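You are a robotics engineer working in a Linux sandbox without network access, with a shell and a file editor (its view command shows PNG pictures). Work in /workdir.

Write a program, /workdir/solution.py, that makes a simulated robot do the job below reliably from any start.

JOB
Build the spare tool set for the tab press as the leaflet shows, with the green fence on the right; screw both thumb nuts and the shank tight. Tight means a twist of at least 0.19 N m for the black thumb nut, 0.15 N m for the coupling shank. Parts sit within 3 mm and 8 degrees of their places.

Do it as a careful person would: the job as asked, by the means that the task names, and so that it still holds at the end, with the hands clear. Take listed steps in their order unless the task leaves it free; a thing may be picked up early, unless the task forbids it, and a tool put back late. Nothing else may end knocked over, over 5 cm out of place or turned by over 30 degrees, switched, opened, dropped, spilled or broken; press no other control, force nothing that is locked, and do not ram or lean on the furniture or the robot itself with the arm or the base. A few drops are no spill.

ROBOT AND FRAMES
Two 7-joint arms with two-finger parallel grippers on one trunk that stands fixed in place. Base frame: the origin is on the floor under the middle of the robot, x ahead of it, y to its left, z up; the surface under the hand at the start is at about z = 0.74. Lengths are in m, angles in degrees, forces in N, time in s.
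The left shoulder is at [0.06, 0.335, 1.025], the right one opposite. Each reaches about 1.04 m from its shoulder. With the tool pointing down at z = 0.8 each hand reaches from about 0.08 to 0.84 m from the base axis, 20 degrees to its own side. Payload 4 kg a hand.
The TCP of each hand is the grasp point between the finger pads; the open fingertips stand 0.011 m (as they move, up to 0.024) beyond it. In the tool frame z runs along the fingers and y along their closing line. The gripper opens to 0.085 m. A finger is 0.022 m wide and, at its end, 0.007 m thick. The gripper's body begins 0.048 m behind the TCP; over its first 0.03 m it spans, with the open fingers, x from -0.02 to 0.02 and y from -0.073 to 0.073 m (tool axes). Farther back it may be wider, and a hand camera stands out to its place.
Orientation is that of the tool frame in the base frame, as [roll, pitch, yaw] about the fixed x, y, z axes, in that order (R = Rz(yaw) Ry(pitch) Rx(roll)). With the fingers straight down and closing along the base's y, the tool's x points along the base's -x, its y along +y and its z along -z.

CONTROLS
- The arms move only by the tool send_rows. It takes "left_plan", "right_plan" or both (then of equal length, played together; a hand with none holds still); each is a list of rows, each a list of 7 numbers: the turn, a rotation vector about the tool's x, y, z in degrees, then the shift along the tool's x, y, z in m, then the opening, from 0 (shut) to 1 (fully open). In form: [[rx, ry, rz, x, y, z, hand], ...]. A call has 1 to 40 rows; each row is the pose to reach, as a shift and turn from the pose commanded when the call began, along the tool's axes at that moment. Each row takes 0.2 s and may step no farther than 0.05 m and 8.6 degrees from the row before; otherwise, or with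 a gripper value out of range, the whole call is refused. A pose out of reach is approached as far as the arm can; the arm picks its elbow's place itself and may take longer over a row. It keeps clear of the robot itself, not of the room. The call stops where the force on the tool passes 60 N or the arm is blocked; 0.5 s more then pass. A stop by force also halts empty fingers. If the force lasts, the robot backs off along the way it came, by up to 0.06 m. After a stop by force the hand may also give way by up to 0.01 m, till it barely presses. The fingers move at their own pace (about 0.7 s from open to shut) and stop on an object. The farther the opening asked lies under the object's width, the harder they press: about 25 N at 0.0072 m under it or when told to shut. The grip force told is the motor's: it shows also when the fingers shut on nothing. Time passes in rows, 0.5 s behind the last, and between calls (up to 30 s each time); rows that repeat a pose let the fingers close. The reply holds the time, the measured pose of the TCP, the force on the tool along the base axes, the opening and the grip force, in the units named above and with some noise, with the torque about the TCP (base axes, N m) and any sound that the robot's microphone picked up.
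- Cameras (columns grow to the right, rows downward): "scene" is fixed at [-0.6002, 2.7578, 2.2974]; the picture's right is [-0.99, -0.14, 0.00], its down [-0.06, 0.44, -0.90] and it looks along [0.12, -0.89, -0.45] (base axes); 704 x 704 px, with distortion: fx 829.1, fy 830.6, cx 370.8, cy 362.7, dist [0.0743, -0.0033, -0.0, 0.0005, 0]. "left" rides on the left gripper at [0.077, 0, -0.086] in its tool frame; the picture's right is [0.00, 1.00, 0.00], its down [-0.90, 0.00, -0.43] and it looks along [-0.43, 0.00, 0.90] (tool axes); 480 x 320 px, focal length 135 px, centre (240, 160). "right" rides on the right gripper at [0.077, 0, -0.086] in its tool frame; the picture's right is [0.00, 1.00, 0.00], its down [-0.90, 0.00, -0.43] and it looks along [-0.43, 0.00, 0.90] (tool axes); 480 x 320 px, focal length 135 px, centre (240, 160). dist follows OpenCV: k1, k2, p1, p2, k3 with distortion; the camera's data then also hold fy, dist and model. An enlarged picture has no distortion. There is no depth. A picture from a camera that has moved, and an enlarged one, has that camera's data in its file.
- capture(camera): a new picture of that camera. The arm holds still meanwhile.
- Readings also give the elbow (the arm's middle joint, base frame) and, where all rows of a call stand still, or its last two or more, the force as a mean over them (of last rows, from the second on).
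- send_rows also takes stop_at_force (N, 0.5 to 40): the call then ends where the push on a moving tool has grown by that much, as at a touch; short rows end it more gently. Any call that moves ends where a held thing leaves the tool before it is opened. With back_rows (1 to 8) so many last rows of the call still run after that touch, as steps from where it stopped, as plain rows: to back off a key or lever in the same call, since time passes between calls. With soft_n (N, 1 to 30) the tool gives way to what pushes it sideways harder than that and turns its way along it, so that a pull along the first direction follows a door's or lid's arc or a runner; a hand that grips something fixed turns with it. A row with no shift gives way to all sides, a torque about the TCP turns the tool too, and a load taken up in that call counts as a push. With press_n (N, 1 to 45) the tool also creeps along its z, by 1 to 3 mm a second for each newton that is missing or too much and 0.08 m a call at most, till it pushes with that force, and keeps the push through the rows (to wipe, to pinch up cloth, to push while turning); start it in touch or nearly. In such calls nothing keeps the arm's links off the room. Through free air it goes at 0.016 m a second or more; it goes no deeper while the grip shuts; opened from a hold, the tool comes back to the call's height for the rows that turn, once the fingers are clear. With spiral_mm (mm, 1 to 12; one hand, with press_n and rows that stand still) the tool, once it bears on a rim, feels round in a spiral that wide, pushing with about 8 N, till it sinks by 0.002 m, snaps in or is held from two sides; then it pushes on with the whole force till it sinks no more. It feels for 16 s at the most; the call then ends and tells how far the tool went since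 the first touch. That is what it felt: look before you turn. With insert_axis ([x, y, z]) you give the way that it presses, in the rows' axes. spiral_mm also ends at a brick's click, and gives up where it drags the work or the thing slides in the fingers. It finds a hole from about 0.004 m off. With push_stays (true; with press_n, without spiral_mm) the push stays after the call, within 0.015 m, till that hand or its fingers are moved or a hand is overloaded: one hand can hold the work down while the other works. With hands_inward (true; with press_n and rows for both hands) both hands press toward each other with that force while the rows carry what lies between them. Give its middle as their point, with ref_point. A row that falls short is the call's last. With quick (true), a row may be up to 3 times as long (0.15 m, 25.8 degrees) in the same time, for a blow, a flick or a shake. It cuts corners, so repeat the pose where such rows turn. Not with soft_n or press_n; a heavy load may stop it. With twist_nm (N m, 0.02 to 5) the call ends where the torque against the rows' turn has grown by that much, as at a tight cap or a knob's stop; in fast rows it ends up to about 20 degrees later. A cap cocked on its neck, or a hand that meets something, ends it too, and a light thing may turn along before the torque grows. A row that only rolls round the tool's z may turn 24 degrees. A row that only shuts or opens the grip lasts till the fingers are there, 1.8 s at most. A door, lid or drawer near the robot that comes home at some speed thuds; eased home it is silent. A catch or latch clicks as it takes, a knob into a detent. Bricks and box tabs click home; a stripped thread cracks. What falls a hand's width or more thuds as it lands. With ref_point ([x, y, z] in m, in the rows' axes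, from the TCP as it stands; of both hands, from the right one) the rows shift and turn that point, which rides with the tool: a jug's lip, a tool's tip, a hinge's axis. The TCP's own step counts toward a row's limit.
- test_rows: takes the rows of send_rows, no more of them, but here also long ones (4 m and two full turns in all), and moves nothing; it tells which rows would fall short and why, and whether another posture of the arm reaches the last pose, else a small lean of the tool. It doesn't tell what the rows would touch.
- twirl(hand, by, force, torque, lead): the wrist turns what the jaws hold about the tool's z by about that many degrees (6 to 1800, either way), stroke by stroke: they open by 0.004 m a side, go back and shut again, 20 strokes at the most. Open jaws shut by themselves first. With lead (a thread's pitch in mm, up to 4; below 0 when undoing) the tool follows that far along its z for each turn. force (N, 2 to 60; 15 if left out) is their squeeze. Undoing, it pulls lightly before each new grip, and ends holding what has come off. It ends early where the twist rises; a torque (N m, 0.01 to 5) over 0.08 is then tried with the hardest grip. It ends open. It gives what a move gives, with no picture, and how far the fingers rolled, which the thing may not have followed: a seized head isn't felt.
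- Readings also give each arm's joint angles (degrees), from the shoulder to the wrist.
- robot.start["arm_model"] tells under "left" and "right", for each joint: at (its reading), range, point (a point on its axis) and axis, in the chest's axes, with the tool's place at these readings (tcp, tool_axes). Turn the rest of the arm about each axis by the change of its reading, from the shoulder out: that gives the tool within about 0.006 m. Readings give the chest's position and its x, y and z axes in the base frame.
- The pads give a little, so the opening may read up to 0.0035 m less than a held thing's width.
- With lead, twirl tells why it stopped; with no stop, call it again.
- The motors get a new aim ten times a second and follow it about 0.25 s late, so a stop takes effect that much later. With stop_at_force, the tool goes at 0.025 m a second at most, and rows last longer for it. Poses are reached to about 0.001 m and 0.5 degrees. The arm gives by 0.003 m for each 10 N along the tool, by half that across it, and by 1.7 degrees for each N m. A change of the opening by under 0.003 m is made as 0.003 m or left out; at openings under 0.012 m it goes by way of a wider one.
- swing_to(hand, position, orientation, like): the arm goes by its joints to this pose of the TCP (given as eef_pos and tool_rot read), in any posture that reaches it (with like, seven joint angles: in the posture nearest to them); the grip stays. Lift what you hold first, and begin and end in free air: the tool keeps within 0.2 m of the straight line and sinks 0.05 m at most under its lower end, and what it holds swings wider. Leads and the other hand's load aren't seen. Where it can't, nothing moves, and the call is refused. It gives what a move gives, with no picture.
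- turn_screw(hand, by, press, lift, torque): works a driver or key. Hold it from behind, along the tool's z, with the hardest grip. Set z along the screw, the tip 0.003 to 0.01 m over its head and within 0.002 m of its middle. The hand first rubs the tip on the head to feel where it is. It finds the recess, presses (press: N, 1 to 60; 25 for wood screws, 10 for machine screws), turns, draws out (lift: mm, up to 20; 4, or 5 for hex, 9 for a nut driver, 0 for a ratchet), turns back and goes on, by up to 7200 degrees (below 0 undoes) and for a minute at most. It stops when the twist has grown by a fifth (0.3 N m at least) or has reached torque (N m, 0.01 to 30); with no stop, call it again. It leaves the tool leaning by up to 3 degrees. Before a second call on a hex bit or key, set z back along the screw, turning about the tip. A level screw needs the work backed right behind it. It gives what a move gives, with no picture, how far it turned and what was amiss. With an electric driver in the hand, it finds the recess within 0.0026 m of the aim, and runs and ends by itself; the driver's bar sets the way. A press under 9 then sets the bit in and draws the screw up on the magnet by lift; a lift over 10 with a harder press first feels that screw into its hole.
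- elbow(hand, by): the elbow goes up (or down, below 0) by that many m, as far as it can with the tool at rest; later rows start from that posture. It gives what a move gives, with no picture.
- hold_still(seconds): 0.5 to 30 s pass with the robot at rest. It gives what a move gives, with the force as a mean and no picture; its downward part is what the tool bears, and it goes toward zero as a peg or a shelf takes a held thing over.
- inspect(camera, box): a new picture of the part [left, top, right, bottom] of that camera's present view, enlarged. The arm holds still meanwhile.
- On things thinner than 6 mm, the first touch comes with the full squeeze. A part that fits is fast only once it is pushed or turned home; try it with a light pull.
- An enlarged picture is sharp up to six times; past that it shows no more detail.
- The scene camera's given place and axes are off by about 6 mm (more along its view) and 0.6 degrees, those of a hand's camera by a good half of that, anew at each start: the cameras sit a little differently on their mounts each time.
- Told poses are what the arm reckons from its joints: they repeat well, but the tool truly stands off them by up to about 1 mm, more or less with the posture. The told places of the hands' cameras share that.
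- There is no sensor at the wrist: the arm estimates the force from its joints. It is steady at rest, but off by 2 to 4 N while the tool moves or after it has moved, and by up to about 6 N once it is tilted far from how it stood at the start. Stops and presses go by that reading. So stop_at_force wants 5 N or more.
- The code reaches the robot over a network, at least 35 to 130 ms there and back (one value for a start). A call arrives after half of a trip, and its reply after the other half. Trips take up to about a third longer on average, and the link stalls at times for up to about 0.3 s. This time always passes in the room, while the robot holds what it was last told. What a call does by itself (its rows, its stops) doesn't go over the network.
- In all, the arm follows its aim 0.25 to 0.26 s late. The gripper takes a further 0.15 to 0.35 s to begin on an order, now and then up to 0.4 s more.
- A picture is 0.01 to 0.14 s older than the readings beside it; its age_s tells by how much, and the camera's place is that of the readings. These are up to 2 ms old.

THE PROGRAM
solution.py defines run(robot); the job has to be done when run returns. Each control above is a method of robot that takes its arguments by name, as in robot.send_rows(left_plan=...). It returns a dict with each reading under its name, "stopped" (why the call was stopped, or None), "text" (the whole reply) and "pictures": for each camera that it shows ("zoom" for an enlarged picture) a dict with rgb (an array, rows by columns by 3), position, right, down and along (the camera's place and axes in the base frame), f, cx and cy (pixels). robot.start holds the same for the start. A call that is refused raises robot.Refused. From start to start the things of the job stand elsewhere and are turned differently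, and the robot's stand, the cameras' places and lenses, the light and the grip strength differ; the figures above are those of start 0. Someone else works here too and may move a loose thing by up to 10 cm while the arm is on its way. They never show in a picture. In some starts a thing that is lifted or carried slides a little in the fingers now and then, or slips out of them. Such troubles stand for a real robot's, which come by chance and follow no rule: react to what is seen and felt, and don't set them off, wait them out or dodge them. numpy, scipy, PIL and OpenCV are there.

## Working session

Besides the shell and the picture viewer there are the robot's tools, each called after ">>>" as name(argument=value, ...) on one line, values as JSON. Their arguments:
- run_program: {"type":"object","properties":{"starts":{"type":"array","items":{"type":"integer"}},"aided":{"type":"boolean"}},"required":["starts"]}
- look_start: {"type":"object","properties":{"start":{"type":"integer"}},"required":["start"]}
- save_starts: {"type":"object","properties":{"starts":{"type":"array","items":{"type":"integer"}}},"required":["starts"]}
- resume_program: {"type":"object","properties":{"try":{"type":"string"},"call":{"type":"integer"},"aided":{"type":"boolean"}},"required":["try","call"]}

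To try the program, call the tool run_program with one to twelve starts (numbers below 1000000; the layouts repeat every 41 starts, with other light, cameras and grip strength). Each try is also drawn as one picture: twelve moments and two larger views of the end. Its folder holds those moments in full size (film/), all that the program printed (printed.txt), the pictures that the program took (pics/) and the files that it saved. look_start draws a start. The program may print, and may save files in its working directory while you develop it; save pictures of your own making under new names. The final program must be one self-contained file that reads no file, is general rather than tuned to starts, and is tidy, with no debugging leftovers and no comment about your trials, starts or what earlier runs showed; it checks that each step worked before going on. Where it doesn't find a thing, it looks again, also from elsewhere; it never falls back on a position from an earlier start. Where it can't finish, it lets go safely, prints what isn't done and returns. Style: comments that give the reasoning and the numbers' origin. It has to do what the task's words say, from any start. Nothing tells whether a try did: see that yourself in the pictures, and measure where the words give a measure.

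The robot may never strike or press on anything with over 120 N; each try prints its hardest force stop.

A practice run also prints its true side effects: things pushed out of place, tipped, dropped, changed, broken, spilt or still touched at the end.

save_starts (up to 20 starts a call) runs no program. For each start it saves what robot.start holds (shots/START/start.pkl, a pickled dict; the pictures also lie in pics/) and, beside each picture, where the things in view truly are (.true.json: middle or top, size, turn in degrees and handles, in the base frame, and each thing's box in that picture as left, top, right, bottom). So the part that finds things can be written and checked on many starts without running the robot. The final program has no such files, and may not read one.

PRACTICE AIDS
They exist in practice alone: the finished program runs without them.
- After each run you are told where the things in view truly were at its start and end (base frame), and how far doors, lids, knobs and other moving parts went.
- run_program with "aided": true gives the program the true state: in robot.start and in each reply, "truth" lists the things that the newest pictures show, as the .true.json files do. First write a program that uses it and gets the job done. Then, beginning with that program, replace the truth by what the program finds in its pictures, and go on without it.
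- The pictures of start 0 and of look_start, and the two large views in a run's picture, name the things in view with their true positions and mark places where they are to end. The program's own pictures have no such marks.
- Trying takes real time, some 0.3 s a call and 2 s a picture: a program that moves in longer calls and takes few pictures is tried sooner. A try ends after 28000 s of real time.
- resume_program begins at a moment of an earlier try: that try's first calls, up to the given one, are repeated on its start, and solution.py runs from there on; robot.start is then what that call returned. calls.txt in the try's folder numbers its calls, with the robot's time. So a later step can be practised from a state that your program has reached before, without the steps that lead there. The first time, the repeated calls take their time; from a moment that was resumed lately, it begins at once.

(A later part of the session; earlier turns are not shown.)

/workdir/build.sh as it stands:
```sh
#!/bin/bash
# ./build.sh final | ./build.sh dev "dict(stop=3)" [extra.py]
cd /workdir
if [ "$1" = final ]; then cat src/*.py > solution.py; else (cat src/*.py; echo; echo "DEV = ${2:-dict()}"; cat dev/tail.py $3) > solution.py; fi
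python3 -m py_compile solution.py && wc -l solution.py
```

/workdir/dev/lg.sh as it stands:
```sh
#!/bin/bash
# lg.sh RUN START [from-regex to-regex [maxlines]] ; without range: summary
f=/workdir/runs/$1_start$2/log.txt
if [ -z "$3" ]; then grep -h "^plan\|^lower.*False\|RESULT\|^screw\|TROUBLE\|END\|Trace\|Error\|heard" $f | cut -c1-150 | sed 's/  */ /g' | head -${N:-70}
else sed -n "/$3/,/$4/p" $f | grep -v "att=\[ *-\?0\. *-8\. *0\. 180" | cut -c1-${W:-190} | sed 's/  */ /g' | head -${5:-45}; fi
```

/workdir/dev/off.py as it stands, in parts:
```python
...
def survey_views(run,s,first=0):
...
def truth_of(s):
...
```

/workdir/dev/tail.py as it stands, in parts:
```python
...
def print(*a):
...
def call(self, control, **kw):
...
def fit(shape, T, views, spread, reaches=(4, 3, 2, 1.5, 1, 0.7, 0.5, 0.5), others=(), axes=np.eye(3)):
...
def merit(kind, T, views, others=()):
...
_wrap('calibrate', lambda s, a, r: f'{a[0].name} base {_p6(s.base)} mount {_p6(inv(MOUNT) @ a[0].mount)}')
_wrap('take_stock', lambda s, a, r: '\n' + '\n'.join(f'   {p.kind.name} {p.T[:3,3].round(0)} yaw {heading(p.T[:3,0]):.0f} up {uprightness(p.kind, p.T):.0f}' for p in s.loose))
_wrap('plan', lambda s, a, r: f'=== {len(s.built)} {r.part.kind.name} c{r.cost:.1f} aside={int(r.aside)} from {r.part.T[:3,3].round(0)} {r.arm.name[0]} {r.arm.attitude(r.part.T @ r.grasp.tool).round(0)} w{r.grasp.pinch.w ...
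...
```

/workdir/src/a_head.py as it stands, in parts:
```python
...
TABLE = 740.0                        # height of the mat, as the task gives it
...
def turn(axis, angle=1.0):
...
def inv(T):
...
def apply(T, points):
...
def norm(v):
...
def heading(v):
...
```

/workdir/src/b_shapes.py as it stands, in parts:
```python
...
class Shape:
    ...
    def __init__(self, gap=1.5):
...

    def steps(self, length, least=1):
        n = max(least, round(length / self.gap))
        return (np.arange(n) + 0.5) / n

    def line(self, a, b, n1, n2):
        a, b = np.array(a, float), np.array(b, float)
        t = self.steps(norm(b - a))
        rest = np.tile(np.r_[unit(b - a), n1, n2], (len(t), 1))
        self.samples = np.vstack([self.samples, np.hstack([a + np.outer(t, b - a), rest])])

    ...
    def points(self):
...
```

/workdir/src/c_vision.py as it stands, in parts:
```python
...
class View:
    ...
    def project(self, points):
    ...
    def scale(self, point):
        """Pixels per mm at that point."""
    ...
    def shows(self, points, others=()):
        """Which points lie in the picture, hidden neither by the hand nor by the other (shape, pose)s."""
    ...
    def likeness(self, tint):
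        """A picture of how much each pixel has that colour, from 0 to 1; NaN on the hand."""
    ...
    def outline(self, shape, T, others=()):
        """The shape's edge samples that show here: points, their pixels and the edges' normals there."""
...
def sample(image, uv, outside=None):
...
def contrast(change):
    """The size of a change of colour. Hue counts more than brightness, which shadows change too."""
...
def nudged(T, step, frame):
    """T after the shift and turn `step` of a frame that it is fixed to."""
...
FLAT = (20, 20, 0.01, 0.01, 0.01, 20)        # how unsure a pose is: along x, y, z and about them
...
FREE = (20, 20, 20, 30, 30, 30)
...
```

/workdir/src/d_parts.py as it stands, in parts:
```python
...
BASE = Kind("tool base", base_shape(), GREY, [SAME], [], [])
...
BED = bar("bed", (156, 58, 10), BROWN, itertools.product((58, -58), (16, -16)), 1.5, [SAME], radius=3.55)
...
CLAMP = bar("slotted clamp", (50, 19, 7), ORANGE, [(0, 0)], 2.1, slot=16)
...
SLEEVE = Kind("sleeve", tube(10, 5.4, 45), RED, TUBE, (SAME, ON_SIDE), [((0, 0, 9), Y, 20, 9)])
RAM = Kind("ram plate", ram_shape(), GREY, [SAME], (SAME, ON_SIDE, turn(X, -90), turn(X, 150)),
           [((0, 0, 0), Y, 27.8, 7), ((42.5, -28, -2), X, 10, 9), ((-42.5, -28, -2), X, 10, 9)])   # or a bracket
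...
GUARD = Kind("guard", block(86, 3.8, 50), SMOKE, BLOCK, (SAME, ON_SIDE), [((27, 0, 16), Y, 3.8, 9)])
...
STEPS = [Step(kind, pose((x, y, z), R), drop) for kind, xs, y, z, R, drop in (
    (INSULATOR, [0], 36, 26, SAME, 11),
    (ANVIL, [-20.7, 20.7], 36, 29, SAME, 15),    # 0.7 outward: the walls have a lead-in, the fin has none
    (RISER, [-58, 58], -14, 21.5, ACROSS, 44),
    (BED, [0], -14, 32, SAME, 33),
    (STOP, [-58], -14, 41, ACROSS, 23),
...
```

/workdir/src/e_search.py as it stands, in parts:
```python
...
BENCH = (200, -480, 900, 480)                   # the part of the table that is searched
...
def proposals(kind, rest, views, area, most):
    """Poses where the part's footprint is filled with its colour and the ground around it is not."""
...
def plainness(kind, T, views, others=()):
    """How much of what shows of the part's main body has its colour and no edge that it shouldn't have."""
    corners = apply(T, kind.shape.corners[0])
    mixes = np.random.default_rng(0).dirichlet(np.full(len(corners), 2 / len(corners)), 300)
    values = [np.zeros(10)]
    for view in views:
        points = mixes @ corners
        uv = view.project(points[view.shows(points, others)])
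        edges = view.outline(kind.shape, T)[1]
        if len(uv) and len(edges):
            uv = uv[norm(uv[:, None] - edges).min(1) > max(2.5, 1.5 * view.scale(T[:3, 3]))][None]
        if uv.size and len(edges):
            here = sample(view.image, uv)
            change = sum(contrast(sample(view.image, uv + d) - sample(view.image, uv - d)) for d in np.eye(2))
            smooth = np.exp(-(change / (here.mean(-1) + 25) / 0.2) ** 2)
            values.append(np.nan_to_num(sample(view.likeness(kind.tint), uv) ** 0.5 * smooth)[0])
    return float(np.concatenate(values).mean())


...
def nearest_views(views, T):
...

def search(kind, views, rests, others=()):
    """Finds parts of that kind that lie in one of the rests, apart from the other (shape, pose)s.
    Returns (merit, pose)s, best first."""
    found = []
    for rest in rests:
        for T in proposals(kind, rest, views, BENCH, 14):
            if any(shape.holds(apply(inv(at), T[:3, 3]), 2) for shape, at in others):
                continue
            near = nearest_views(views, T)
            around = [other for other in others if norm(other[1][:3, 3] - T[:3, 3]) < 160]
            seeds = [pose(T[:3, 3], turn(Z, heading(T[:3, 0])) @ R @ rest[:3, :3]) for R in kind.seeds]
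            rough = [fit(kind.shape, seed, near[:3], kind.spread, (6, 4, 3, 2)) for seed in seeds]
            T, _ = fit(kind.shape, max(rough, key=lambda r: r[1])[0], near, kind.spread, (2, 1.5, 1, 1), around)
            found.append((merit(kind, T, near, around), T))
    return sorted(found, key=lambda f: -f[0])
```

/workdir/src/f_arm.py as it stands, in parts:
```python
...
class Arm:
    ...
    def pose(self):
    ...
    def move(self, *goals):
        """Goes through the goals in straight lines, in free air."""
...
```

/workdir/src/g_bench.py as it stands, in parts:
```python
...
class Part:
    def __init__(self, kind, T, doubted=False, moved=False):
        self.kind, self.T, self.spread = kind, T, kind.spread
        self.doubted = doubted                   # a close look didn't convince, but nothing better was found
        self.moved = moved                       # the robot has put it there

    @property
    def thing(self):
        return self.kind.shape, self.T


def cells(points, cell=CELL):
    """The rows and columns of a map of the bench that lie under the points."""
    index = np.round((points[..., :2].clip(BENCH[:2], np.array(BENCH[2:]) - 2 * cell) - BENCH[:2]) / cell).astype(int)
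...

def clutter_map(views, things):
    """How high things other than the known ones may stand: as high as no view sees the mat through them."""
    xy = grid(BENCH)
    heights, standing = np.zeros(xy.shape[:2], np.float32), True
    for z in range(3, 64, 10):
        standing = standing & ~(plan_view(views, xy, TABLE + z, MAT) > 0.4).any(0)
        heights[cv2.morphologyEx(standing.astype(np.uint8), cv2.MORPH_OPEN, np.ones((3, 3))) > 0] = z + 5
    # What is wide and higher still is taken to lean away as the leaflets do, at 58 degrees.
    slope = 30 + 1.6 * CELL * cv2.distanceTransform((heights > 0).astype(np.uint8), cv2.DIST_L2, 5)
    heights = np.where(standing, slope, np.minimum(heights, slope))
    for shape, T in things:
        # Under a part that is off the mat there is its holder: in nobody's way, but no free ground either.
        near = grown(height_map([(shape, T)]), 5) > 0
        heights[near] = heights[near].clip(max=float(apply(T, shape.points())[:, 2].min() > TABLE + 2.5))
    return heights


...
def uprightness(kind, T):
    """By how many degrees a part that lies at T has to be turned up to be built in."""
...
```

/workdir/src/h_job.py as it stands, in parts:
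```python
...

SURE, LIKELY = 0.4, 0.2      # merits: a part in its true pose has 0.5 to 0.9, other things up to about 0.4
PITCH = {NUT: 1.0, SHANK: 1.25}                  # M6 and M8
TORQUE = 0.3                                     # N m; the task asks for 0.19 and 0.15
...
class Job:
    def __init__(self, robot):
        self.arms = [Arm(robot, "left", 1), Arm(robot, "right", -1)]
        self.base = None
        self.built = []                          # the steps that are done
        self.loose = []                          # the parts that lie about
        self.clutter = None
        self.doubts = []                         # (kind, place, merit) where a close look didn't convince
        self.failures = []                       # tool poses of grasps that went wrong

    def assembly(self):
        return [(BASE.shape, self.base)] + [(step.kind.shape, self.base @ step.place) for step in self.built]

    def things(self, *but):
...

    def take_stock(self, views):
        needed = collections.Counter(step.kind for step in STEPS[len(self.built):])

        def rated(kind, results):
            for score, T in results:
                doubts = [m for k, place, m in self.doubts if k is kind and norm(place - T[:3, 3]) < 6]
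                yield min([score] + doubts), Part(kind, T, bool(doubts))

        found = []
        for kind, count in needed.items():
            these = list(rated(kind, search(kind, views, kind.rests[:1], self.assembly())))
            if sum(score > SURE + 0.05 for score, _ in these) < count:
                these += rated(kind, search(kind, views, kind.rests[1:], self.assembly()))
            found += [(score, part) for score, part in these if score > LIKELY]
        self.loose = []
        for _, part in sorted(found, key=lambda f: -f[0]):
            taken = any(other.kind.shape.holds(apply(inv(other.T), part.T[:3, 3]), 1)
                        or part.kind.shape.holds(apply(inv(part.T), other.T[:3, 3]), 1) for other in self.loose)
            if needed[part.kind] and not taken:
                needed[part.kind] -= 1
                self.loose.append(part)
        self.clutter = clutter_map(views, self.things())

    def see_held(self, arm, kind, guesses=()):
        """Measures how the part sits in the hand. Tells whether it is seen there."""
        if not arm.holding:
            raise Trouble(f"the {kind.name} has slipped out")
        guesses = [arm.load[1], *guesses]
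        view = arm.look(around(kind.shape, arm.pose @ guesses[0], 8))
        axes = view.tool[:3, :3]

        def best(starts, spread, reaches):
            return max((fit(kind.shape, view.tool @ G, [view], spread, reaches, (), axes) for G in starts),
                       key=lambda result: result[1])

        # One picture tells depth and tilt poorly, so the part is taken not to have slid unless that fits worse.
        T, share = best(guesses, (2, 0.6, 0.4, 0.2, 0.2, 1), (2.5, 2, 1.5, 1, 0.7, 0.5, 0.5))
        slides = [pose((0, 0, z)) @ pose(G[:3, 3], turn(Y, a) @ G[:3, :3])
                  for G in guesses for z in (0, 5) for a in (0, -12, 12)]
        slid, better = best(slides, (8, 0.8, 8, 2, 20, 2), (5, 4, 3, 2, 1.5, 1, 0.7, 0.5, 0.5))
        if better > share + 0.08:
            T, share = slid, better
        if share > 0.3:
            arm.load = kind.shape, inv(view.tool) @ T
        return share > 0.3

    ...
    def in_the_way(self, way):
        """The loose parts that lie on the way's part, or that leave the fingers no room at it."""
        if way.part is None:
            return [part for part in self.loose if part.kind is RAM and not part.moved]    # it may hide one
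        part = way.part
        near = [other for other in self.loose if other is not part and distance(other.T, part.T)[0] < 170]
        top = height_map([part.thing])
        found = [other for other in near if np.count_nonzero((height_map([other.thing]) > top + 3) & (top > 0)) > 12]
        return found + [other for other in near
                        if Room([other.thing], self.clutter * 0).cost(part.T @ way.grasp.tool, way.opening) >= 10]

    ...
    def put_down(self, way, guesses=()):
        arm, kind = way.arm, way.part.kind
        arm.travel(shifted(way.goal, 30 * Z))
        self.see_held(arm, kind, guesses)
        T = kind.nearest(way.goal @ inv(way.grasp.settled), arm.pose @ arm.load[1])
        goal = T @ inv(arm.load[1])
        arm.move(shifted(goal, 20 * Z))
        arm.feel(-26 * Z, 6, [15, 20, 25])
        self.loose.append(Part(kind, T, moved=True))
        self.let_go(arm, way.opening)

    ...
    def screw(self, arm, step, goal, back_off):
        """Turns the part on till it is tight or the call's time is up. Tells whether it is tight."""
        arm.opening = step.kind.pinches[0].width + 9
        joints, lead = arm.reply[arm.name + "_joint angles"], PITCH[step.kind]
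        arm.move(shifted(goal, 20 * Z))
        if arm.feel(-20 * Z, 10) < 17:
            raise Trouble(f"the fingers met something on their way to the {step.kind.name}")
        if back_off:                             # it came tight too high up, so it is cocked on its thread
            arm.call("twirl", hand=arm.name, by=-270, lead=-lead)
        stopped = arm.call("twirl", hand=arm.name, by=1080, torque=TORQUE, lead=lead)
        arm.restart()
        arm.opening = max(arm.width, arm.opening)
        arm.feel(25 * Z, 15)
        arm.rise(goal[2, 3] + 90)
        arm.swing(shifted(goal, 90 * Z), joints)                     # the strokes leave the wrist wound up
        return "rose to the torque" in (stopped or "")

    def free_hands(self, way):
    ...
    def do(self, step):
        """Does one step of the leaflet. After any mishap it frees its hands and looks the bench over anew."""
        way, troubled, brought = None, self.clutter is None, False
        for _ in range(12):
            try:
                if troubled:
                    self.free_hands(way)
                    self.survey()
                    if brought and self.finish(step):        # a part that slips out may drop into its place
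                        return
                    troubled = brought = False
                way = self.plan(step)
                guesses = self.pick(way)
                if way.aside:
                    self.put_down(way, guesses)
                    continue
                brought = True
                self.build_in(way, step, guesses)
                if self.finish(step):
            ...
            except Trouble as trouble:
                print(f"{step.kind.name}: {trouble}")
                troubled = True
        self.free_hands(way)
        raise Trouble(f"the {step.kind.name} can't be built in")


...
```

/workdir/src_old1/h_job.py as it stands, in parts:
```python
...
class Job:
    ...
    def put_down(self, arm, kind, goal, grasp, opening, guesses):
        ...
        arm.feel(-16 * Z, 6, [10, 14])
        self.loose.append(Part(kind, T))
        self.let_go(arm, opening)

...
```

```bash
cd /workdir && dev/lg.sh 016 0; grep -h "^STEP\|fingers rolled" runs/016_start0/log.txt; W=150 dev/lg.sh 016 0 'STEP 16' 'END' 40 | tail -19; ./build.sh dev "dict(state='/workdir/runs/013_start0/state14.pk')" dev/x_torque.py
```

```text
plan [1s] === 14 ram plate c4.8 aside=0 from [713. 91. 760.] l [ 0. -1. 0. 113.] w28 skew 0 to [601. 58. 825.] [ 0. 0. -0. 81.]
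TROUBLE pick the fingers met something on their way to the ram plate
plan [1s] === 14 ram plate c3.0 aside=1 from [713. 91. 761.] l [ 1. -1. 0. 203.] w10 skew 0 to [382. 43. 775.] [ 0. -0. 0. 180.]
plan [1s] === 14 ram plate c0.0 aside=0 from [410. 0. 761.] l [ 0. -0. 0. 90.] w28 skew 0 to [601. 58. 825.] [ 0. 0. -0. 81.]
see_placed [1s] RESULT ram plate h=-0.1 merit 0.62
plan [2s] === 15 shank c7.1 aside=1 from [ 752. -137. 752.] r [ 2. -60. 0. 182.] w24 skew 0 to [427. 30. 778.] [-29. -8. 0. 285.]
plan [5s] === 15 shank c0.5 aside=0 from [430. 20. 756.] l [ 0. -0. 0. 195.] w24 skew 0 to [601. 58. 851.] [ 0. 0. -0. 81.]
see_placed [1s] RESULT shank h=3.8 merit 0.66
screw [155s] False
see_placed [1s] RESULT shank h=2.3 merit 0.59
screw [140s] True
see_placed [1s] RESULT shank h=-1.9 merit 0.62
plan [1s] === 16 guard c1.6 aside=0 from [748. 261. 769.] l [ 0. -0. 0. 285.] w4 skew 0 to [578. 34. 850.] [ 0. 0. -0. 81.]
see_placed [1s] RESULT guard h=0.0 merit 0.35
END real 641s built 17
STEP 14 after call 413
STEP 15 after call 495
     | fingers rolled: 840.0 | strokes: 6
     | fingers rolled: 589.0 | strokes: 6 | stopped: the twist at the wrist rose to the torque asked for
STEP 16 after call 551
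 fit v564 0.74 moved [-0.03 0.16 -0.07 0. 0. -0.04] spread 0.3
see_base [1s] [565.64 63.83 740.24 0.03 0.14 -99.4 ]
 fit v565 0.42 moved [-0.3 -0.07 0.03 -0.05 -0.03 -0.19] spread 0.4
 fit v565 0.45 moved [-1.42 -0.06 2.45 -0.28 0.27 -0.24] spread 8
see_held [1s] guard vs guess (tool axes) [-0.3 -0.07 0.03] [-0.05 -0.03 -0.19] True
 #566 t=1474.6 (1.7s) l 2 p=[578.1 34. 875. ] att=[ 0. 0. -0. 81.] w=3.9 F=[-0.5, -0.1, 2.1] Mz=0.17 
 #567 t=1477.8 (6.4s) l 13 {'stop_at_force': 8} p=[578.4 33.5 849.2] att=[ 0. 0. -0. 81.] w=3.9 F=[-1.2, 0.3, 7.3] Mz=0.24 
lower [8s] True off [ 0.65 -0.46 -0.32]
 #568 t=1479.4 (4.3s) l 3 p=[578.3 33.6 849.4] att=[ 0. 0. -0. 81.] w=8.1 F=[1.6, -0.9, 0.7] Mz=0.24 
 #569 t=1481.0 (1.6s) l 5 {'stop_at_force': 15} p=[577.9 34. 871.3] att=[ 0. 0. -0. 81.] w=8.1 F=[-0.8, 0.7, 0.0] Mz=-0.2 
 #570 t=1482.1 (1.1s) l 2 p=[577.8 34.2 910.1] att=[ 0. 0. -0. 80.] w=33.9 F=[-0.2, -0.6, -0.5] Mz=0.08 
 fit v571 0.73 moved [ 0.04 0.33 -0.07 -0. -0. 0.02] spread 0.3
see_base [1s] [565.67 64.16 740.17 0.03 0.14 -99.37]
 fit v572 0.40 moved [ 0.71 0.22 0.04 0.11 -0.75 0.39] spread 0.7
 merit v572 guard 0.35 at [582.3 60.5 818.2] up 1
see_placed [1s] RESULT guard h=0.0 merit 0.35
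 #573 t=1483.6 (1.4s) l 3 p=[578. 33.8 960.2] att=[ 0. 0. -0. 81.] w=33.9 F=[-0.3, 0.9, 0.6] Mz=-0.03 
 #574 t=1486.9 (3.6s) l swing_to p=[329.7 520. 999.8] att=[ 0. -0. 0. 200.] w=33.9 F=[-1.0, 0.3, -0.2] Mz=0.17 
END real 641s built 17
1593 solution.py
```

View /workdir/runs/016_start0/film.png

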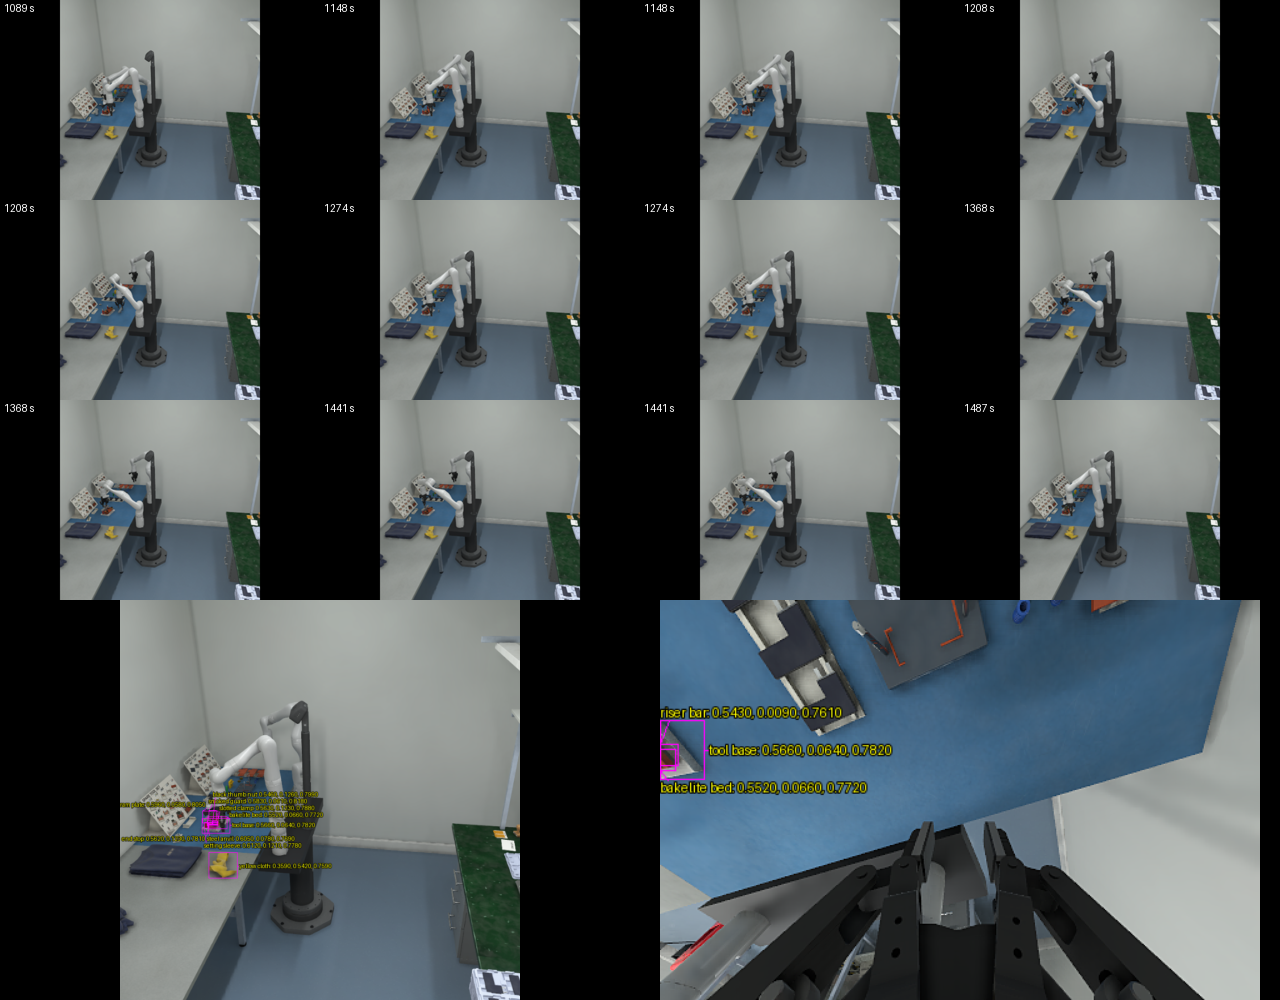

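>>> resume_program(try="013_start0", call=413)

```text
start 0: the program ran to its end; ended at 1245 s after 96 calls; force stops 0; side effects: none; picture: runs/017_start0/film.png
truly, at the start (base frame, m): tool base middle [0.566, 0.064, 0.782], turned -100.0 degrees; anvil insulator middle [0.528, -0.203, 0.75], turned -164.0 degrees; bakelite bed middle [0.398, -0.024, 0.745], turned -81.0 degrees; steel anvil middle [0.646, -0.169, 0.748], turned 113.0 degrees; riser bar middle [0.43, 0.116, 0.745], turned 31.0 degrees; end stop middle [0.4, 0.207, 0.744], turned -99.0 degrees; slotted clamp middle [0.382, 0.113, 0.743], turned 0.0 degrees; setting sleeve middle [0.559, -0.09, 0.762], turned -134.0 degrees; steel anvil middle [0.481, -0.116, 0.748], turned -92.0 degrees; riser bar middle [0.657, 0.255, 0.745], turned 81.0 degrees; side fence middle [0.546, 0.261, 0.744], turned -150.0 degrees; slotted clamp middle [0.457, 0.297, 0.743], turned -109.0 degrees; setting sleeve middle [0.424, -0.148, 0.762], turned -57.0 degrees; ram plate middle [0.709, 0.088, 0.758], turned -67.0 degrees; smoked guard middle [0.749, 0.26, 0.769], turned -75.0 degrees; black thumb nut middle [0.696, -0.209, 0.747], turned 86.0 degrees
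truly, at the end (base frame, m): tool base middle [0.566, 0.064, 0.782], turned -100.0 degrees; anvil insulator middle [0.602, 0.058, 0.766], turned 80.0 degrees; bakelite bed middle [0.552, 0.066, 0.772], turned 80.0 degrees; steel anvil middle [0.605, 0.078, 0.769], turned -99.0 degrees; riser bar middle [0.562, 0.123, 0.761], turned 80.0 degrees; end stop middle [0.562, 0.123, 0.781], turned -99.0 degrees; slotted clamp middle [0.563, 0.123, 0.788], turned 80.0 degrees; setting sleeve middle [0.591, -0.005, 0.778], turned -93.0 degrees; steel anvil middle [0.598, 0.037, 0.769], turned 80.0 degrees; side fence middle [0.543, 0.009, 0.781], turned -100.0 degrees; slotted clamp middle [0.543, 0.009, 0.788], turned -100.0 degrees; setting sleeve middle [0.611, 0.12, 0.778], turned -78.0 degrees; ram plate middle [0.709, 0.088, 0.758], turned -67.0 degrees; smoked guard middle [0.749, 0.26, 0.769], turned -75.0 degrees; black thumb nut middle [0.527, 0.011, 0.799], turned -54.0 degrees; black thumb nut middle [0.546, 0.126, 0.799], turned -71.0 degrees
built 14
```

```bash
cd /workdir; grep -h "ROWS\|fingers rolled\|^see_base\|heard\|TROUBLE\|Error" runs/017_start0/log.txt | cut -c1-1300; grep -h "merit.*guard" runs/016_start0/log.txt; cd runs/016_start0; python3 ../../dev/mont.py 2 1 $(ls f55[2-9].jpg f565.jpg f572.jpg)
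```

```text
see_base [1s] [565.87  63.4  740.09  -0.07   0.04 -99.44]
ROWS -1:-0.7:-0.16 -2:-1.6:0.02 -3:-2.7:0.01 -4:-3.8:0.01 -5:-4.8:-0.13 -6:-5.7:-0.09 -7:-6.9:-0.17 -8:-7.8:-0.12 -9:-8.8:0.01 -10:-9.8:-0.03 -11:-10.8:-0.07 -12:-12.1:-0.07 -13:-13.0:-0.03 -14:-14.1:0.07 -17:-17.1:0.12 -20:-20.0:-0.15 -23:-22.7:-0.21 -26:-25.7:-0.22 -29:-28.8:-0.21 -32:-31.6:-0.32 -29:-29.5:0.06 -26:-26.3:0.05 -23:-23.4:0.12 -20:-20.5:0.29 -17:-17.6:0.2 -16:-16.4:0.2 -15:-15.6:0.25 -14:-14.4:0.3 -13:-13.6:0.23 -12:-12.5:0.28 -11:-11.6:0.26 -10:-10.6:0.38 -9:-9.7:0.38 -8:-8.5:0.4 -7:-7.7:0.38 -6:-6.6:0.44 -5:-5.5:0.27 -4:-4.7:0.42 -3:-3.5:0.2 -2:-2.6:0.14 -1:-1.4:0.26 0:-0.5:0.18 1:0.5:0.11 2:1.7:0.21 3:2.4:0.17 4:3.6:0.19 5:4.6:0.21 6:5.6:0.12 7:6.6:0.22 8:7.4:0.15 9:8.8:0.2
see_base [1s] [566.02  63.12 739.92  -0.08   0.03 -99.42]
see_base [1s] [565.82  63.46 740.2   -0.07   0.03 -99.43]
     | fingers rolled: 11.0 | strokes: 2 | stopped: the twist at the wrist rose to the torque asked for
see_base [1s] [565.8   63.49 740.13  -0.07   0.03 -99.43]
     | fingers rolled: 90.0 | strokes: 2
see_base [1s] [565.82  63.36 740.09  -0.07   0.03 -99.45]
     | fingers rolled: 90.0 | strokes: 2
see_base [1s] [565.59  63.6  740.14  -0.06   0.03 -99.44]
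     | fingers rolled: 90.0 | strokes: 2
see_base [1s] [565.71  63.29 740.07  -0.07   0.03 -99.43]
     | fingers rolled: 90.0 | strokes: 2
see_base [1s] [565.57  63.55 740.1   -0.06   0.02 -99.44]
    merit v554 guard 0.45 at [748.9 260.1 769. ] up 0
    merit v557 guard 0.36 at [748.9 259.9 769. ] up 0
    merit v572 guard 0.35 at [582.3  60.5 818.2] up 1
```

View /tmp/v.png

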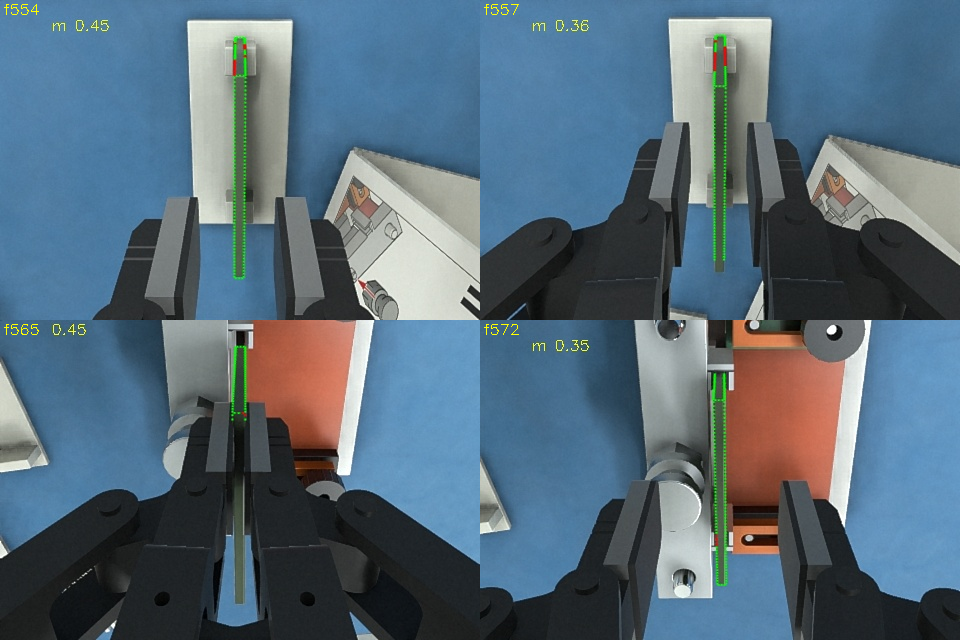

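```bash
cd /workdir
python3 - <<'E'
p='src/b_shapes.py'; s=open(p).read()
s=s.replace("t = self.steps(norm(b - a))","t = self.steps(norm(b - a), 7)")
s=s.replace("def steps(self, length, least=1):","def steps(self, length, least):")
open(p,'w').write(s)

p='src/e_search.py'; s=open(p).read()
a=s.index('def search(kind')
s=s[:a]+'''def beside(T, things):
    return [thing for thing in things if norm(thing[1][:3, 3] - T[:3, 3]) < 160]


def search(kind, views, rests, others=()):
    """Finds parts of that kind that lie in one of the rests, apart from the other (shape, pose)s.
    Returns (merit, pose)s, best first."""
    found = []
    for rest in rests:
        for T in proposals(kind, rest, views, BENCH, 14):
            if any(shape.holds(apply(inv(at), T[:3, 3]), 2) for shape, at in others):
                continue
            near, around = nearest_views(views, T), beside(T, others)
            seeds = [pose(T[:3, 3], turn(Z, heading(T[:3, 0])) @ R @ rest[:3, :3]) for R in kind.seeds]
            rough = [fit(kind.shape, seed, near[:3], kind.spread, (6, 4, 3, 2), around) for seed in seeds]
            T, _ = fit(kind.shape, max(rough, key=lambda r: r[1])[0], near, kind.spread, (2, 1.5, 1, 1), around)
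            found.append((merit(kind, T, near, around), T))
    return sorted(found, key=lambda f: -f[0])


def polish(kind, T, views, others):
    """Tries poses round T that lean or lie higher, as those of a part that lies on something."""
    near, around, random = nearest_views(views, T), beside(T, others), np.random.default_rng(0)
    best = merit(kind, T, near, around), T
    for _ in range(3):
        seeds = [nudged(best[1] @ pose(R=R), random.normal(size=6) * (4, 4, 4, 12, 12, 4), pose(best[1][:3, 3]))
                 for R in (kind.seeds * 14)[:14]]
        rough = [fit(kind.shape, seed, near[:3], FREE, (6, 4, 3, 2), around) for seed in seeds]
        for T, _ in sorted(rough, key=lambda r: -r[1])[:3]:
            T, _ = fit(kind.shape, T, near, FREE, (2, 1.5, 1, 1), around)
            if apply(T, kind.shape.points())[:, 2].min() > TABLE - 3.5:
                best = max(best, (merit(kind, T, near, around), T), key=lambda b: b[0])
    return best


'''
open(p,'w').write(s)

p='src/g_bench.py'; s=open(p).read()
s=s.replace('''    def __init__(self, kind, T, doubted=False, moved=False):
        self.kind, self.T, self.spread = kind, T, kind.spread
        self.doubted = doubted                   # a close look didn't convince, but nothing better was found
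        self.moved = moved                       # the robot has put it there
''','''    def __init__(self, kind, T, merit=1.0, spread=None):
        self.kind, self.T, self.merit, self.spread = kind, T, merit, spread or kind.spread
        self.doubted = False                     # a close look didn't convince, but nothing better was found
''')
s=s.replace('''    @property
    def thing(self):
        return self.kind.shape, self.T
''','''    @property
    def thing(self):
        return self.kind.shape, self.T

    def holds(self, other):
        return self.kind.shape.holds(apply(inv(self.T), other.T[:3, 3]), 1)
''')
open(p,'w').write(s)

p='src/h_job.py'; s=open(p).read()
a=s.index('    def take_stock'); b=s.index('    def see_held')
s=s[:a]+'''    def take_stock(self, views):
        """First takes the parts that are plainly there as laid out. The rest are then sought among those,
        in every way that they can lie."""
        needed = collections.Counter(step.kind for step in STEPS[len(self.built):])
        self.loose = []

        def take(found, least):
            for part in found:
                doubts = [m for kind, at, m in self.doubts if kind is part.kind and norm(at - part.T[:3, 3]) < 6]
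                part.merit, part.doubted = min([part.merit] + doubts), bool(doubts)
            for part in sorted(found, key=lambda part: -part.merit):
                taken = any(part.holds(other) or other.holds(part) for other in self.loose)
                if needed[part.kind] and part.merit > least and not taken:
                    needed[part.kind] -= 1
                    self.loose.append(part)

        take([Part(kind, T, score) for kind in needed if kind not in self.fumbled
              for score, T in search(kind, views, kind.rests[:1], self.assembly())], PLAIN)
        found = []
        for kind, count in (+needed).items():
            these = search(kind, views, kind.rests, self.things())
            found += [Part(kind, T, score) for score, T in these]
            if sum(score > PLAIN for score, _ in these) < count or kind is RAM:
                # Leaning poses fit more things by chance, so they count for less.
                found += [Part(kind, T, score * (1 if kind is RAM else 0.85), FREE) for _, rough in these[:count + 2]
                          for score, T in [polish(kind, rough, views, self.things())]]
        take(found, LIKELY)
        self.clutter = clutter_map(views, self.things())

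'''+s[b:]
s=s.replace("SURE, LIKELY = 0.4, 0.2      # merits: a part in its true pose has 0.5 to 0.9, other things up to about 0.4",
 "PLAIN, SURE, LIKELY = 0.5, 0.4, 0.2      # merits: a part in its true pose has 0.4 to 0.9, other things up to 0.45")
s=s.replace('''        self.failures = []                       # tool poses of grasps that went wrong
''','''        self.failures = []                       # tool poses of grasps that went wrong
        self.fumbled = {RAM}                     # kinds that may not lie as laid out
        self.ram_moved = False
''')
s=s.replace('''        if way.part is None:
            return [part for part in self.loose if part.kind is RAM and not part.moved]    # it may hide one
        part = way.part
        near =''','''        part = way.part
        ram = [other for other in self.loose if other.kind is RAM and other is not part and not self.ram_moved]
        if part is None or (part.doubted and ram):
            return ram                           # it is large enough to hide a part
        near =''')
s=s.replace("self.loose.append(Part(kind, T, moved=True))","self.loose.append(Part(kind, T))\n        self.ram_moved |= kind is RAM")
s=s.replace('''                if way.aside:
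                    self.put_down(way, guesses)
                    continue
''','''                if way.aside:
                    self.put_down(way, guesses)
                    troubled = way.part.kind is not step.kind                # what lay under it shows now
                    continue
''')
s=s.replace('''                print(f"{step.kind.name}: {trouble}")
''','''                print(f"{step.kind.name}: {trouble}")
                self.fumbled |= {way.part.kind} if way else set()
''')
s=s.replace('''        stopped = arm.call("twirl", hand=arm.name, by=1080, torque=TORQUE, lead=lead)
''','''        tight = "rose to the torque" in (arm.call("twirl", hand=arm.name, by=1080, torque=TORQUE, lead=lead) or "")
        if tight:                                # a last pull, since the twist is only estimated; the pads may slip
            arm.call("twirl", hand=arm.name, by=60, torque=1.5 * TORQUE, lead=lead)
''')
s=s.replace('''        return "rose to the torque" in (stopped or "")
''','''        return tight
''')
open(p,'w').write(s)
p='dev/tail.py'; s=open(p).read()
s=s.replace("up {uprightness(p.kind, p.T):.0f}' for p in s.loose))","up {uprightness(p.kind, p.T):.0f} m {p.merit:.2f}' for p in s.loose))")
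open(p,'w').write(s)
E
cat > dev/t12.py <<'E'
from off import *
for a in sys.argv[1:]:
    run,s,*f=a.split(':'); s=int(s); V,st=survey_views(run,s,int(f[0]) if f else 0)
    j=Job(Rb); j.base=st['base']; j.built=STEPS[:int(f[1])] if f else []; t=time.time()
    if len(f)>2: j.fumbled.add(STEPS[int(f[2])].kind)
    j.take_stock(V); tr=truth_of(s); out=[]
    for p in j.loose:
        d=min([norm(np.array(t['centre'][:2])*1000-p.T[:2,3]) for t in tr if p.kind.name in t['name']],default=-1)
        if p.merit<0.5 or d>4 or p.kind is RAM or p.kind is STEPS[len(j.built)].kind: out.append(f'{p.kind.name} {p.T[:3,3].round(0)} up{uprightness(p.kind,p.T):.0f} m{p.merit:.2f} d{d:.0f}')
    print(a,f'{time.time()-t:.0f}s n={len(j.loose)}',' | '.join(out).replace('  ',' '))
E
cd dev; (timeout 560 python3 t12.py 013:9 012:7 013:5 > /tmp/a9.txt 2>&1 &  timeout 560 python3 t12.py 012:3 013:12 013:0 > /tmp/a3.txt 2>&1; wait); cat /tmp/a9.txt /tmp/a3.txt | sed 's/  */ /g' | cut -c1-500
```

```text
013:9 65s n=17 thumb nut [ 578. -178. 747.] up0 m0.83 d102 | insulator [ 471. -187. 750.] up0 m0.64 d1 | slotted clamp [646. 196. 744.] up0 m0.49 d1 | slotted clamp [463. 301. 743.] up0 m0.47 d1 | ram plate [725. 21. 757.] up52 m0.44 d6
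012:7 49s n=17 thumb nut [ 786. -147. 747.] up0 m0.76 d387 | insulator [660. -73. 750.] up0 m0.67 d1 | ram plate [802. 122. 768.] up1 m0.59 d5
013:5 67s n=17 thumb nut [ 720. -159. 747.] up0 m0.75 d419 | insulator [ 542. -262. 750.] up0 m0.64 d0 | ram plate [708. 19. 760.] up15 m0.62 d6 | slotted clamp [573. 185. 744.] up0 m0.49 d2 | sleeve [ 653. -237. 763.] up0 m0.48 d1 | slotted clamp [341. 152. 743.] up0 m0.40 d1
012:3 63s n=17 thumb nut [431. -51. 747.] up0 m0.77 d73 | insulator [356. 117. 750.] up0 m0.69 d0 | ram plate [681. -31. 768.] up10 m0.62 d5 | slotted clamp [768. 237. 743.] up0 m0.47 d1 | slotted clamp [ 816. -372. 781.] up65 m0.34 d382
013:12 101s n=17 thumb nut [ 461. -229. 747.] up0 m0.79 d277 | insulator [ 551. -208. 750.] up0 m0.69 d1 | ram plate [ 587. -325. 761.] up3 m0.62 d6 | shank [404. -95. 752.] up90 m0.49 d-1 | guard [709. 106. 769.] up0 m0.47 d2 | slotted clamp [530. 184. 744.] up0 m0.45 d2 | sleeve [352. -83. 763.] up0 m0.34 d1 | slotted clamp [822. 81. 750.] up90 m0.32 d308
013:0 65s n=17 thumb nut [ 685. -115. 747.] up0 m0.81 d95 | insulator [ 527. -203. 750.] up0 m0.69 d1 | ram plate [713. 91. 760.] up1 m0.69 d5 | slotted clamp [456. 298. 744.] up0 m0.47 d2
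```

```bash
cd /workdir && python3 - <<'E'
p='src/g_bench.py'; s=open(p).read()
s=s.replace('''def clutter_map(views, things):
    """How high things other than the known ones may stand: as high as no view sees the mat through them."""''','''def clutter_map(views):
    """How high things may stand: as high as no view sees the mat through them."""''')
s=s.replace('''    heights = np.where(standing, slope, np.minimum(heights, slope))
    for shape, T in things:
''','''    return np.where(standing, slope, np.minimum(heights, slope))


def without(heights, things):
    """The clutter apart from the known things."""
    heights = heights.copy()
    for shape, T in things:
''')
open(p,'w').write(s)
p='src/h_job.py'; s=open(p).read()
a=s.index('        self.loose = []\n\n        def take'); b=s.index('    def see_held')
s=s[:a]+'''        clutter, self.loose = clutter_map(views), []

        def take(found, least):
            for part in found:
                doubts = [m for kind, at, m in self.doubts if kind is part.kind and norm(at - part.T[:3, 3]) < 6]
                part.merit, part.doubted = min([part.merit] + doubts), bool(doubts)
            for part in sorted(found, key=lambda part: -part.merit):
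                taken = any(part.holds(other) or other.holds(part) for other in self.loose)
                if needed[part.kind] and part.merit > least and not taken:
                    needed[part.kind] -= 1
                    self.loose.append(part)
            self.clutter = without(clutter, self.things())

        take([Part(kind, T, score) for kind in needed if kind not in self.fumbled
              for score, T in search(kind, views, kind.rests[:1], self.assembly())], PLAIN)
        found = []
        for kind, count in (+needed).items():
            these = search(kind, views, kind.rests if kind in self.fumbled else kind.rests[:1], self.things())
            found += [Part(kind, T, score) for score, T in these]
            if kind is RAM or (kind in self.fumbled and sum(score > PLAIN for score, _ in these) < count):
                # Leaning poses fit more things by chance, so they count for less.
                found += [Part(kind, T, score * (1 if kind is RAM else 0.85), FREE) for _, rough in these[:count + 2]
                          for score, T in [polish(kind, rough, views, self.things())]]
        for part in found:                       # so do likenesses far from the mat, as on the leaflets
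            part.merit *= 0.55 if self.clutter[cells(part.T[:3, 3])] > 70 and part.kind not in (RAM, BED, GUARD) else 1
        take(found, LIKELY)

'''+s[b:]
s=s.replace("self.fumbled |= {way.part.kind} if way else set()","self.fumbled |= {step.kind, way.part.kind if way else RAM}")
open(p,'w').write(s)
p='src/e_search.py'; s=open(p).read()
a=s.index('    corners = apply(T, kind.shape.corners[0])'); b=s.index('        edges = view.outline')
s=s[:a]+'''    corners = kind.shape.corners[0]
    points = np.random.default_rng(0).dirichlet(np.full(len(corners), 2 / len(corners)), 400) @ corners
    for x, y, r, half_length in kind.shape.holes:
        points = points[np.hypot((abs(points[:, 0] - x) - half_length).clip(0), points[:, 1] - y) > r + 1]
    points, values = apply(T, points), [np.zeros(10)]
    for view in views:
        uv = view.project(points[view.shows(points, others)])
'''+s[b:]
s=s.replace("max(2.5, 1.5 * view.scale(T[:3, 3]))","max(2, 1.2 * view.scale(T[:3, 3]))")
open(p,'w').write(s)
E
cat > dev/t13.py <<'E'
from off import *
for a in sys.argv[1:]:
    run,s=a.split(':'); V,st=survey_views(run,int(s)); out=[]
    for t in truth_of(int(s)):
        if 'clamp' in t['name'] or 'sleeve' in t['name']:
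            k=CLAMP if 'clamp' in t['name'] else SLEEVE
            T=pose((*np.array(t['centre'][:2])*1000,0),turn(Z,t['yaw']))@k.rests[0]; near=nearest_views(V,T)
            T,sh=fit(k.shape,T,near,FLAT,(3,2,1.5,1,1)); out.append(f'{k.name[:4]} {sh:.2f} {plainness(k,T,near):.2f}')
    print(a,out)
E
cd dev; python3 t13.py 012:3 013:12 013:5 013:0 2>&1 | tail
```

```text
012:3 ['slot 0.26 0.01', 'slee 0.86 0.36', 'slot 0.23 0.06', 'slee 0.87 0.30']
013:12 ['slot 0.11 0.04', 'slee 0.51 0.33', 'slot 0.11 0.04', 'slee 0.91 0.39']
013:5 ['slot 0.19 0.03', 'slee 0.84 0.23', 'slot 0.28 0.04', 'slee 0.85 0.28']
013:0 ['slot 0.24 0.03', 'slee 0.89 0.35', 'slot 0.17 0.04', 'slee 0.91 0.37']
```

```bash
cd /workdir/dev && cat > t13.py <<'E'
from off import *
def det(kind,T,views):
    corners = kind.shape.corners[0]
    points = np.random.default_rng(0).dirichlet(np.full(len(corners), 2 / len(corners)), 400) @ corners
    for x, y, r, half_length in kind.shape.holes:
        points = points[np.hypot((abs(points[:, 0] - x) - half_length).clip(0), points[:, 1] - y) > r + 1]
    points=apply(T,points); L=[];S=[]
    for view in views:
        uv = view.project(points[view.shows(points)]); edges = view.outline(kind.shape, T)[1]
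        uv = uv[norm(uv[:, None] - edges).min(1) > max(2, 1.2 * view.scale(T[:3, 3]))][None]
        if not uv.size: continue
        here = sample(view.image, uv)
        change = sum(contrast(sample(view.image, uv + d) - sample(view.image, uv - d)) for d in np.eye(2))
        S.append(np.exp(-(change / (here.mean(-1) + 25) / 0.2) ** 2)[0]); L.append(np.nan_to_num(sample(view.likeness(kind.tint), uv) ** 0.5)[0])
    L=np.concatenate(L);S=np.concatenate(S); return f'n{len(L)} L{L.mean():.2f} S{S.mean():.2f}'
for a in sys.argv[1:]:
    run,s=a.split(':'); V,st=survey_views(run,int(s)); out=[]
    for t in truth_of(int(s)):
        if 'clamp' in t['name'] or 'sleeve' in t['name']:
            k=CLAMP if 'clamp' in t['name'] else SLEEVE
            T=pose((*np.array(t['centre'][:2])*1000,0),turn(Z,t['yaw']+90))@k.rests[0]; near=nearest_views(V,T)
            T,sh=fit(k.shape,T,near,FLAT,(3,2,1.5,1,1)); out.append(f'{k.name[:4]} {sh:.2f} {det(k,T,near)}')
    print(a,out)
E
python3 t13.py 012:3 013:12 013:5 013:0 2>&1 | tail
```

```text
012:3 ['slot 0.42 n344 L0.28 S0.61', 'slee 0.86 n256 L0.87 S0.40', 'slot 0.73 n431 L0.95 S0.66', 'slee 0.87 n242 L0.83 S0.37']
013:12 ['slot 0.74 n368 L0.94 S0.57', 'slee 0.51 n169 L0.84 S0.42', 'slot 0.59 n265 L0.91 S0.37', 'slee 0.91 n325 L0.88 S0.44']
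013:5 ['slot 0.75 n203 L0.92 S0.55', 'slee 0.84 n233 L0.79 S0.30', 'slot 0.79 n335 L0.96 S0.67', 'slee 0.85 n248 L0.78 S0.32']
013:0 ['slot 0.86 n311 L0.94 S0.61', 'slee 0.89 n275 L0.89 S0.38', 'slot 0.80 n355 L0.92 S0.59', 'slee 0.91 n276 L0.84 S0.43']
```

```bash
cd /workdir && python3 - <<'E'
p='src/e_search.py'; s=open(p).read()
a=s.index('        edges = view.outline'); b=s.index('    return float(np.concatenate')
s=s[:a]+'''        edges = view.outline(kind.shape, T)[1]
        if len(uv) and len(edges):
            apart = norm(uv[:, None] - edges).min(1)
            clear = apart > max(2, 1.2 * view.scale(T[:3, 3]))
            change = sum(contrast(sample(view.image, uv[None] + d) - sample(view.image, uv[None] - d)) for d in np.eye(2))
            allowed = (sample(view.image, uv[None]).mean(-1) + 25) * (0.18 + 1.8 / (apart + 1e-3) ** 2)   # edges blur
            colour = np.nan_to_num(sample(view.likeness(kind.tint), uv[None])) ** 0.5
            values.append((colour * np.exp(-(change / allowed) ** 2))[0, clear])
'''+s[b:]
open(p,'w').write(s)
E
cat > dev/t10.py <<'E'
from off import *
for a in sys.argv[1:]:
    run,s=a.split(':'); V,st=survey_views(run,int(s)); need=collections.Counter(x.kind for x in STEPS); out=[]
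    for k,n in need.items():
        r=search(k,V,k.rests[:1],[(BASE.shape,st['base'])]); keep=[]
        for m,T in r:
            if all(norm(T[:3,3]-U[:3,3])>10 for _,U in keep): keep.append((m,T))
        out.append(k.name.split()[-1][:4]+' '+' '.join(f'{m*100:.0f}' for m,_ in keep[:n])+'/'+(f'{keep[n][0]*100:.0f}' if len(keep)>n else '-'))
    print(a,', '.join(out))
E
cd dev; (timeout 560 python3 t10.py 013:9 012:7 013:5 > /tmp/a9.txt 2>&1 &  timeout 560 python3 t10.py 012:3 013:12 013:0 > /tmp/a3.txt 2>&1; wait); cat /tmp/a9.txt /tmp/a3.txt | sed 's/  */ /g' | cut -c1-500
```

```text
013:9 insu 66/29, anvi 61 59/44, bar 74 70/39, bed 59/20, stop 77/36, fenc 73/-, clam 74 71/21, nut 84 57/34, slee 67 54/-, plat 35/25, shan 61/34, guar 64/18
012:7 insu 69/9, anvi 74 67/38, bar 74 67/44, bed 81/21, stop 82/38, fenc 86/-, clam 77 74/25, nut 83 78/34, slee 59 59/-, plat 47/30, shan 65/37, guar 77/19
013:5 insu 66/26, anvi 75 74/37, bar 73 69/38, bed 61/30, stop 80/27, fenc 74/22, clam 72 65/25, nut 79 78/39, slee 59 57/-, plat 62/25, shan 58/37, guar 65/17
012:3 insu 71/11, anvi 77 76/44, bar 69 67/40, bed 83/28, stop 80/42, fenc 84/-, clam 66 22/22, nut 79 78/38, slee 64 62/15, plat 44/35, shan 65/35, guar 73/21
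013:12 insu 71/21, anvi 72 55/39, bar 67 48/37, bed 62/23, stop 59/28, fenc 68/-, clam 66 43/22, nut 81 80/28, slee 69 34/-, plat 63/20, shan 49/36, guar 49/22
013:0 insu 71/32, anvi 80 78/45, bar 77 74/43, bed 79/14, stop 83/35, fenc 85/-, clam 78 70/20, nut 85 82/39, slee 67 66/-, plat 70/27, shan 62/32, guar 61/18
```

```bash
cd /workdir && ./build.sh dev "dict()"
```

```text
1617 solution.py
```

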